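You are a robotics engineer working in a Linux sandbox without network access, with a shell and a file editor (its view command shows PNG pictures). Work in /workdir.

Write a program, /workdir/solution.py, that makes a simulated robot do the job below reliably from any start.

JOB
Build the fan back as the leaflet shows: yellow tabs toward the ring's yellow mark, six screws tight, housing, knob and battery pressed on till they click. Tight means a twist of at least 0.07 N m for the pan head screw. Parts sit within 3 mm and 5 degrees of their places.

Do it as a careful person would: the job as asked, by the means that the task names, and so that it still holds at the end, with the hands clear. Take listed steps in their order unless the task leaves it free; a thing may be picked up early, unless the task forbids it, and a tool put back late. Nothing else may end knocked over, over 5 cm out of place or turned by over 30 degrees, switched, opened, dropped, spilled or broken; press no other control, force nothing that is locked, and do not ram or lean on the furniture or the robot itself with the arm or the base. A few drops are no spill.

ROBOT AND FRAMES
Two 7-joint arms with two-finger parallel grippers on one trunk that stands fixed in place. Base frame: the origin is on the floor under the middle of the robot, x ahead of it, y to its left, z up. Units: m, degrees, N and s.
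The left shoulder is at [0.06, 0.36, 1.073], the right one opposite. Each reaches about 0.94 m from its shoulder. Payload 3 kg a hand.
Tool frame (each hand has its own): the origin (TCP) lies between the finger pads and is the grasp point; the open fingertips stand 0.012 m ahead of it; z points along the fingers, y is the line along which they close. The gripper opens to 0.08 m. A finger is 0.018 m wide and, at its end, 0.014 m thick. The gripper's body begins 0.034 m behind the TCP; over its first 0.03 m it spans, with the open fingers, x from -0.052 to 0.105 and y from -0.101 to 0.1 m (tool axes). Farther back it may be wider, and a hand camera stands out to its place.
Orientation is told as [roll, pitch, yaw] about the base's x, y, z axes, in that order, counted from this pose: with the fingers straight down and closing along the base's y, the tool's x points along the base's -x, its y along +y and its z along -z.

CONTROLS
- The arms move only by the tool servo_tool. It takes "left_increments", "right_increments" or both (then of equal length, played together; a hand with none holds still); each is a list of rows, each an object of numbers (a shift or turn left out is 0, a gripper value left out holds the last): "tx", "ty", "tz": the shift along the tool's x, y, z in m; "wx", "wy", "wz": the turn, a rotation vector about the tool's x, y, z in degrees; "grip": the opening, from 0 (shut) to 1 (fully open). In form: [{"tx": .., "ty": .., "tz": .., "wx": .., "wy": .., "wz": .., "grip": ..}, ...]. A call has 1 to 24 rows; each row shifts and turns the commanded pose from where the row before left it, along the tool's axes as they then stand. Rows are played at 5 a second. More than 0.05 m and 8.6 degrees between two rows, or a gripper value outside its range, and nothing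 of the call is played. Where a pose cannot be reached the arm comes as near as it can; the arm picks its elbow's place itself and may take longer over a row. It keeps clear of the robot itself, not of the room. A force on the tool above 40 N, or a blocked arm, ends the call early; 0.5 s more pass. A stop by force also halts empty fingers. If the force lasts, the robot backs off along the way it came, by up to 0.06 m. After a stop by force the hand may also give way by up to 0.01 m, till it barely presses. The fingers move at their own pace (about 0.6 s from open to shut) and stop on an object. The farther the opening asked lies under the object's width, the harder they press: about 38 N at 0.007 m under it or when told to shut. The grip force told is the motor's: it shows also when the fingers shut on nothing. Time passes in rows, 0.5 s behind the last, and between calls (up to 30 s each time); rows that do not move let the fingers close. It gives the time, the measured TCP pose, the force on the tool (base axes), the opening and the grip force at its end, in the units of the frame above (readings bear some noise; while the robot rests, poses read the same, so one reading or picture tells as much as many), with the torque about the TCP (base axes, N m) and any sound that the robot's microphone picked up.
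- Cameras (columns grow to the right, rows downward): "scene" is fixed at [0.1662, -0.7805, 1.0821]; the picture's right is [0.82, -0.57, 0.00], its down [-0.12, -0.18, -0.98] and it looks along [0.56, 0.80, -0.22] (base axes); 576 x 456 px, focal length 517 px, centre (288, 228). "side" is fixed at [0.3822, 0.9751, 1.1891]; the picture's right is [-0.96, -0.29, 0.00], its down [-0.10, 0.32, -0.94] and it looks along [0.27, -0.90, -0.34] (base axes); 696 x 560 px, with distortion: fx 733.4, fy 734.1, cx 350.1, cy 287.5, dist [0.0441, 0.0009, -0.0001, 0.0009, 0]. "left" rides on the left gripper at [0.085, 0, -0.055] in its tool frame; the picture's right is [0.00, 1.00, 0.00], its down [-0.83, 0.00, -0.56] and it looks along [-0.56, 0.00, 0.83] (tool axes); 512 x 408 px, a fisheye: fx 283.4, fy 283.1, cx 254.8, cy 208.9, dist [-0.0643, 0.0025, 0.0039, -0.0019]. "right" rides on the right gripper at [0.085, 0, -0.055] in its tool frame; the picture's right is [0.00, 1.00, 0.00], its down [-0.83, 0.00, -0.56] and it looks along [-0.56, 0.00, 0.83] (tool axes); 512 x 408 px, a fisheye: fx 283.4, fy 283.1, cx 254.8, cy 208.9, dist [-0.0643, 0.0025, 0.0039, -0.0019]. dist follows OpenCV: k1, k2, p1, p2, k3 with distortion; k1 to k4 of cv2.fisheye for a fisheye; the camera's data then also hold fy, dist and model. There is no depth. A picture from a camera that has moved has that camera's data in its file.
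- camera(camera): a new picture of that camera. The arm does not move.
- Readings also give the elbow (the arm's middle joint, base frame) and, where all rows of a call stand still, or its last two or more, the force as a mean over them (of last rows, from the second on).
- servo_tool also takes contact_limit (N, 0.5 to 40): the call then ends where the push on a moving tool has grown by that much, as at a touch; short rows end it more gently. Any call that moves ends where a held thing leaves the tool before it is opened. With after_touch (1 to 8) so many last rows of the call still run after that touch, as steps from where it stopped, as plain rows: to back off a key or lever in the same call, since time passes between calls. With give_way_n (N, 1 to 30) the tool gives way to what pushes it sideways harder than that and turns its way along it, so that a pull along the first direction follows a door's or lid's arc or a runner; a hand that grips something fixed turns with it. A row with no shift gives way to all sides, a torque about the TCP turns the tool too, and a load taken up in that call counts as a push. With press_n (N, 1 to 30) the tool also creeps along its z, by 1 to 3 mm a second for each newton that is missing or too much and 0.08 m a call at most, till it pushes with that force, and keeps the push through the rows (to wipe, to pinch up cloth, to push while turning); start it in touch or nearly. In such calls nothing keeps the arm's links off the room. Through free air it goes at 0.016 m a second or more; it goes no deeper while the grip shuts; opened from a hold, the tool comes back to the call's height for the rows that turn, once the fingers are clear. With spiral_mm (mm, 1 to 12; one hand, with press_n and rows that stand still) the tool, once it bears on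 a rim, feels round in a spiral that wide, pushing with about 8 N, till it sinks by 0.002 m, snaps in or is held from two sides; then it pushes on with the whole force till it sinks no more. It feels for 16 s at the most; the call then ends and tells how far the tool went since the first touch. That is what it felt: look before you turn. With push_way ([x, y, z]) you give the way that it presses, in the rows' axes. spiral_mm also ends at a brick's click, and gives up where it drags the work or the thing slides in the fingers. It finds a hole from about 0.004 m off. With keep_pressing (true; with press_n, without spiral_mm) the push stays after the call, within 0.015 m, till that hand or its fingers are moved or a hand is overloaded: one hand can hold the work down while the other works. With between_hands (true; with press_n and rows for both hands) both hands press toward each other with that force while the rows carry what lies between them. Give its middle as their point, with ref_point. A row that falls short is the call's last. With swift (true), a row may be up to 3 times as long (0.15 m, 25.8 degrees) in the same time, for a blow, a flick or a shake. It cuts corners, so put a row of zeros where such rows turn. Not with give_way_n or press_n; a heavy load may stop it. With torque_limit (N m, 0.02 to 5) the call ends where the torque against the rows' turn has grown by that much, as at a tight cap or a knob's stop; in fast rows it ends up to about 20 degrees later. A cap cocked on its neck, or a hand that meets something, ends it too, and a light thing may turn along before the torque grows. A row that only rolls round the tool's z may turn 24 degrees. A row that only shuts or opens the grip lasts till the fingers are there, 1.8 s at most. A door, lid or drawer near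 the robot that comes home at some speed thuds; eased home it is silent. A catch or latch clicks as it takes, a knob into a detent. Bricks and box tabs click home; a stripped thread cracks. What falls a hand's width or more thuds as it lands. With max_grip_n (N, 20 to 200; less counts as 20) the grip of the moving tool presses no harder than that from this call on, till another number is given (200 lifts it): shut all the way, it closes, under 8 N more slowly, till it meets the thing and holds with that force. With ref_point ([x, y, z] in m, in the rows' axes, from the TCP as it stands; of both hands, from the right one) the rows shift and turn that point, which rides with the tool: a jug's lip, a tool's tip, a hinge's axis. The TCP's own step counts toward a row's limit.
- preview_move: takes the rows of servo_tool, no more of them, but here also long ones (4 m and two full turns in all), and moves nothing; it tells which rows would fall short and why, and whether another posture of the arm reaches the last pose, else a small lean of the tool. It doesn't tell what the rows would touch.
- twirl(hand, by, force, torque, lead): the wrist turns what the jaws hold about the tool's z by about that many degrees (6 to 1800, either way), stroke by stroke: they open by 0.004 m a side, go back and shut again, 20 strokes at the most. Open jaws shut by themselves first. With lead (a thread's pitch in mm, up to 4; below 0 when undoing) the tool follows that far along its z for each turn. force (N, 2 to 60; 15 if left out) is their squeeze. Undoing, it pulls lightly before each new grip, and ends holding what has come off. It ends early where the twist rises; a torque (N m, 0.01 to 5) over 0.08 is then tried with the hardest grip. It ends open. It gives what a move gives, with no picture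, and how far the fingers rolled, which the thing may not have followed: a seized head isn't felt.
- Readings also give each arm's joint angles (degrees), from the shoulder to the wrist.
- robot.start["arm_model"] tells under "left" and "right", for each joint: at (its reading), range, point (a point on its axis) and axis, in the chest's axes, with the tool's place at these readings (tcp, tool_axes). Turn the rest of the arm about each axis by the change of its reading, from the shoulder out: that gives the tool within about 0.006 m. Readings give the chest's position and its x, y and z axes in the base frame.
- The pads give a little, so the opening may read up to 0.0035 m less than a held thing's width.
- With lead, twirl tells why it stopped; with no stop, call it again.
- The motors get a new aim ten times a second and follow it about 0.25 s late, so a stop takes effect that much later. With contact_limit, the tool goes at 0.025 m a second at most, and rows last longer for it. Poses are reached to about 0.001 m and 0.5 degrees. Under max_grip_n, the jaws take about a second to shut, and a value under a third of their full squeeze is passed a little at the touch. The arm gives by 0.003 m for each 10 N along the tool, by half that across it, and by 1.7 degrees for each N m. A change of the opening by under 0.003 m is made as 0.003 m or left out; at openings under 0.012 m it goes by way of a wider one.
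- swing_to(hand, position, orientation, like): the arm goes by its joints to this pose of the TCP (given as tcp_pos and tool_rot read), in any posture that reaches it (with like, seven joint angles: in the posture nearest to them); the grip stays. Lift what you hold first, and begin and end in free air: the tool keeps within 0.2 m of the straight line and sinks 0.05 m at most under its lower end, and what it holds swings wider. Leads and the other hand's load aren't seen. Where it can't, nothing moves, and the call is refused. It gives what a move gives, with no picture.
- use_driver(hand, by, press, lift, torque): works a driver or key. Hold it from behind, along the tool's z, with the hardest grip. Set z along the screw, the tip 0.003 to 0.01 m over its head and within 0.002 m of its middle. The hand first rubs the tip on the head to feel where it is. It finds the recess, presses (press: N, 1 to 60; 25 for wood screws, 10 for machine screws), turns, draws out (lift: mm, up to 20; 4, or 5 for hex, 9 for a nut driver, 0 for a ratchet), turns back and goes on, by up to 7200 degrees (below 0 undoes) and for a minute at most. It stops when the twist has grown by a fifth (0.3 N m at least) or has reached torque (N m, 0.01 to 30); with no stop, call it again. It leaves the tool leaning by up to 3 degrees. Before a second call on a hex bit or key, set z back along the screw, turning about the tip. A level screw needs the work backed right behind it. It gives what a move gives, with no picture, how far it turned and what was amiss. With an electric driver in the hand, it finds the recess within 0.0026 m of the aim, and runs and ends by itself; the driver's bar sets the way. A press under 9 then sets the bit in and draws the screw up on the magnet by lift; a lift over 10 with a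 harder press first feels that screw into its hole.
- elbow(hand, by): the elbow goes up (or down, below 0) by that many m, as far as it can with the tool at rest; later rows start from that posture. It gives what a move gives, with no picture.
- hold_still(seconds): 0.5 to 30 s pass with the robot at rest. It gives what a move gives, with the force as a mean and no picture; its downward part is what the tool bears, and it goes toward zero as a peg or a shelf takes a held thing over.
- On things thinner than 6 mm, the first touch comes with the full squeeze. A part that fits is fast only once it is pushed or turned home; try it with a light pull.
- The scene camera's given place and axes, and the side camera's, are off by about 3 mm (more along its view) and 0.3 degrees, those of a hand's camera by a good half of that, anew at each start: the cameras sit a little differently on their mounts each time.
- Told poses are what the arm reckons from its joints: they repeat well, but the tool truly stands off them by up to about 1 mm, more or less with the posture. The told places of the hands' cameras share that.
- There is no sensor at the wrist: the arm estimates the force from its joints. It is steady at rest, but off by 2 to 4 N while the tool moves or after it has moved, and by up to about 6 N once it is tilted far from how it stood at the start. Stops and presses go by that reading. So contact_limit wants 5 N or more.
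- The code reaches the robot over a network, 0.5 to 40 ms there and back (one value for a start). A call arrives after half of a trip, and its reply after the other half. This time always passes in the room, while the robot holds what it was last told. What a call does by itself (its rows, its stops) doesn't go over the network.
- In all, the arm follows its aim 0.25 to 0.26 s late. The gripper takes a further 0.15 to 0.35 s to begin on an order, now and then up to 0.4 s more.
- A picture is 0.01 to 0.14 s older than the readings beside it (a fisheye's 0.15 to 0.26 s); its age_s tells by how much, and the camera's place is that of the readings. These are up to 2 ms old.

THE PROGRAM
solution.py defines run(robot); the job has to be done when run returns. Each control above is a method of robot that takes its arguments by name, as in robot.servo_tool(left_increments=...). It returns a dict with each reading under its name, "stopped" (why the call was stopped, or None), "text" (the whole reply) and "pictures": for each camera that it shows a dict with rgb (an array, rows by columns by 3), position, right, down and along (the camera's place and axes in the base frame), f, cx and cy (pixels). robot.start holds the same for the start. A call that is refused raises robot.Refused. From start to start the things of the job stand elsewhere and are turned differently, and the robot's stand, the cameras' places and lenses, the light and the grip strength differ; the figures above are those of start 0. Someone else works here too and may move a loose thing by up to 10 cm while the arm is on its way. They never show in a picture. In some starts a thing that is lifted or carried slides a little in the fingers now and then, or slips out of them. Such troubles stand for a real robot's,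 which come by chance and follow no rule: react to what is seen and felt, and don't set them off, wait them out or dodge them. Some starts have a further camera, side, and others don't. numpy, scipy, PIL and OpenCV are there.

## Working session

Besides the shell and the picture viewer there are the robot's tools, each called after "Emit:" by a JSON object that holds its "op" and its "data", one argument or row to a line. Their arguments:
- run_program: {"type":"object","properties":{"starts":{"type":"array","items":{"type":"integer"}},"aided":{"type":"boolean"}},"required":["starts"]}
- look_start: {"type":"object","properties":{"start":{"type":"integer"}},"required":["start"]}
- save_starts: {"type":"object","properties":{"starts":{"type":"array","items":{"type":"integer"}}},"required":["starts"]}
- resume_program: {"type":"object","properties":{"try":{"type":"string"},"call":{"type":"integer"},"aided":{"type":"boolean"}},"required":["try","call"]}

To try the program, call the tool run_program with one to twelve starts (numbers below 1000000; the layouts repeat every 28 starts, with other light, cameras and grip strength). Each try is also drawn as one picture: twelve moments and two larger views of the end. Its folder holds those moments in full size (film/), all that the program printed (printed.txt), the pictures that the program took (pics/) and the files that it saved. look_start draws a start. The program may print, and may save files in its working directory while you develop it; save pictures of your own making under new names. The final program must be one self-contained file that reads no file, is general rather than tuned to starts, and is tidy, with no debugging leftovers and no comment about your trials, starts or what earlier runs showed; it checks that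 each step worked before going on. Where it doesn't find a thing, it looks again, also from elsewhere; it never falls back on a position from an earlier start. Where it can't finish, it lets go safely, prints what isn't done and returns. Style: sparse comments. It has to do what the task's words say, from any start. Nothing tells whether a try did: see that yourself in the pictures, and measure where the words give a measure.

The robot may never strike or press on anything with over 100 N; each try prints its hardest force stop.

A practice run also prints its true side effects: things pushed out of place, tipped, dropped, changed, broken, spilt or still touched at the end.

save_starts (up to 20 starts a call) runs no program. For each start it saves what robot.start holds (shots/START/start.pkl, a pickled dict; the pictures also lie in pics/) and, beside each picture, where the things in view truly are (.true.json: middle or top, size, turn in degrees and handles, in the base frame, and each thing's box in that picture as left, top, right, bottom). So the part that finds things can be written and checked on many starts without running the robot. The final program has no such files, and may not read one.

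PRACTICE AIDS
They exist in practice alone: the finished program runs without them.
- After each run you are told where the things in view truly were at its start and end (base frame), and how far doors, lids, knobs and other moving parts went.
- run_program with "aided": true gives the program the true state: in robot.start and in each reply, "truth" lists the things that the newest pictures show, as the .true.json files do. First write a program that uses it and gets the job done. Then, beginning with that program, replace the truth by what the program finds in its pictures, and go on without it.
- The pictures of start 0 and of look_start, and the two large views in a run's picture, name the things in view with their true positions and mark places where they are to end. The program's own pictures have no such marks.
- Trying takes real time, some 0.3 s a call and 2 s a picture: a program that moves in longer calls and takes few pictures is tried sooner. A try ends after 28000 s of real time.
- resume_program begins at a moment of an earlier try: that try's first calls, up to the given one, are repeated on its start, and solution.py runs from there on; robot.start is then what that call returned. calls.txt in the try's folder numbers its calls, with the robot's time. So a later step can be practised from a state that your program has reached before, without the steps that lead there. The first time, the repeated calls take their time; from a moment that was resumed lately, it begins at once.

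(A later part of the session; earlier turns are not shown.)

```bash
cd /workdir && cmp solution.py keep/solution_063.py && cmp solution.py runs/064_start472/solution.py && echo same; head -3 solution.py; grep -n "#" solution.py | cut -c1-150; grep -n -i -w "start[0-9]*\|trial\|debug\|run [0-9]*\|todo\|pickle\|print" solution.py | grep -i "trial\|debug\|todo\|pickle\|print"; for d in runs/063_* runs/064_*; do echo "$(basename $d) slips=$(grep -c 'left the tool' $d/printed.txt) grasp=$(grep -c 'grasp on' $d/printed.txt) met=$(grep -c 'met something' $d/printed.txt) stopped=$(grep -c '^Stopped' $d/printed.txt)"; done | awk '{split($2,a,"=");s+=a[2];if(a[2]>0)n++;split($3,b,"=");g+=b[2];split($4,c,"=");m+=c[2];split($5,d,"=");t+=d[2]} END{print "runs",NR,"slips",s,"in",n,"failed grasps",g,"met",m,"gave up",t}'
```

```text
same
"""Builds the fan back: guard, four screws, handle, two screws, housing, knob and battery."""
from collections import namedtuple
from contextlib import suppress
39:# Poses are 4 x 4 matrices, lengths metres, angles degrees.
118:# Weights on log(r, g, b) that rise from a solid's surroundings to the solid.
158:# The builders below take millimetres.
198:# Each thing's frame has its origin under its middle. In the fan's parts, -x points to the yellow mark.
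284:# A screw's frame has its origin at the tip. `foot` is the point under its head on what bears it.
298:# The attitudes that things can rest in.
593:# The colours of each kind's cross-sections, by their height in mm.
907:    GIVE = 0.0003  # m per N
1032:# `before` and `after` are the tool's pose in the thing's frame before and after the fingers shut.
1077:# Where a thing at rest may be held to shift it: between two points (mm), with the hand's yaw, by how much
1078:# the hand may be askew and rolled, and the width between the pads.
1088:# Where a fallen part may be held: between two corners (mm), the axis along which the pads close, and the width.
1131:        cost += 3 * np.exp(-((abs(askew) - 57) / 15) ** 2)  # pinched from corner to corner, it springs away
1279:# Rounds of pictures: the hand, its camera's x and y from the middle of the search, the tool's yaw and pitch.
1322:    # Moving
1372:    # Looking
1576:    # Choosing grasps
1675:# What each part is mounted on, and its pose in that.
1681:# The mouths of the screw holes in the guard's frame.
1685:# The turns of the fan at which the ring's lugs clear the jig's clamps.
1762:    # Taking and leaving things
1934:    # Screws
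2170:    # The fan and its parts
521:    def outline(view, trial):
522:        found = visible_outline(view, solids, trial, others, 3.0 if np.isinf(radius) else 1.0)
523:        return [column[length(found[0] - apply(trial, pivot)) < radius] for column in found]
1624:                trial = hand, thing.pose @ tools, openings, widths[:, 0] + 0.004
1625:                costs = relief.rate(*trial) + risks
1630:                costs = np.minimum(costs, 8 + risks + relief.misfit(*trial))
1722:                print(f'{step.__name__}: {setback}')
2275:        print(f'Stopped: {reason}. Not done: {", ".join(job.left_to_do())}.')
runs 24 slips 21 in 11 failed grasps 8 met 2 gave up 0
```

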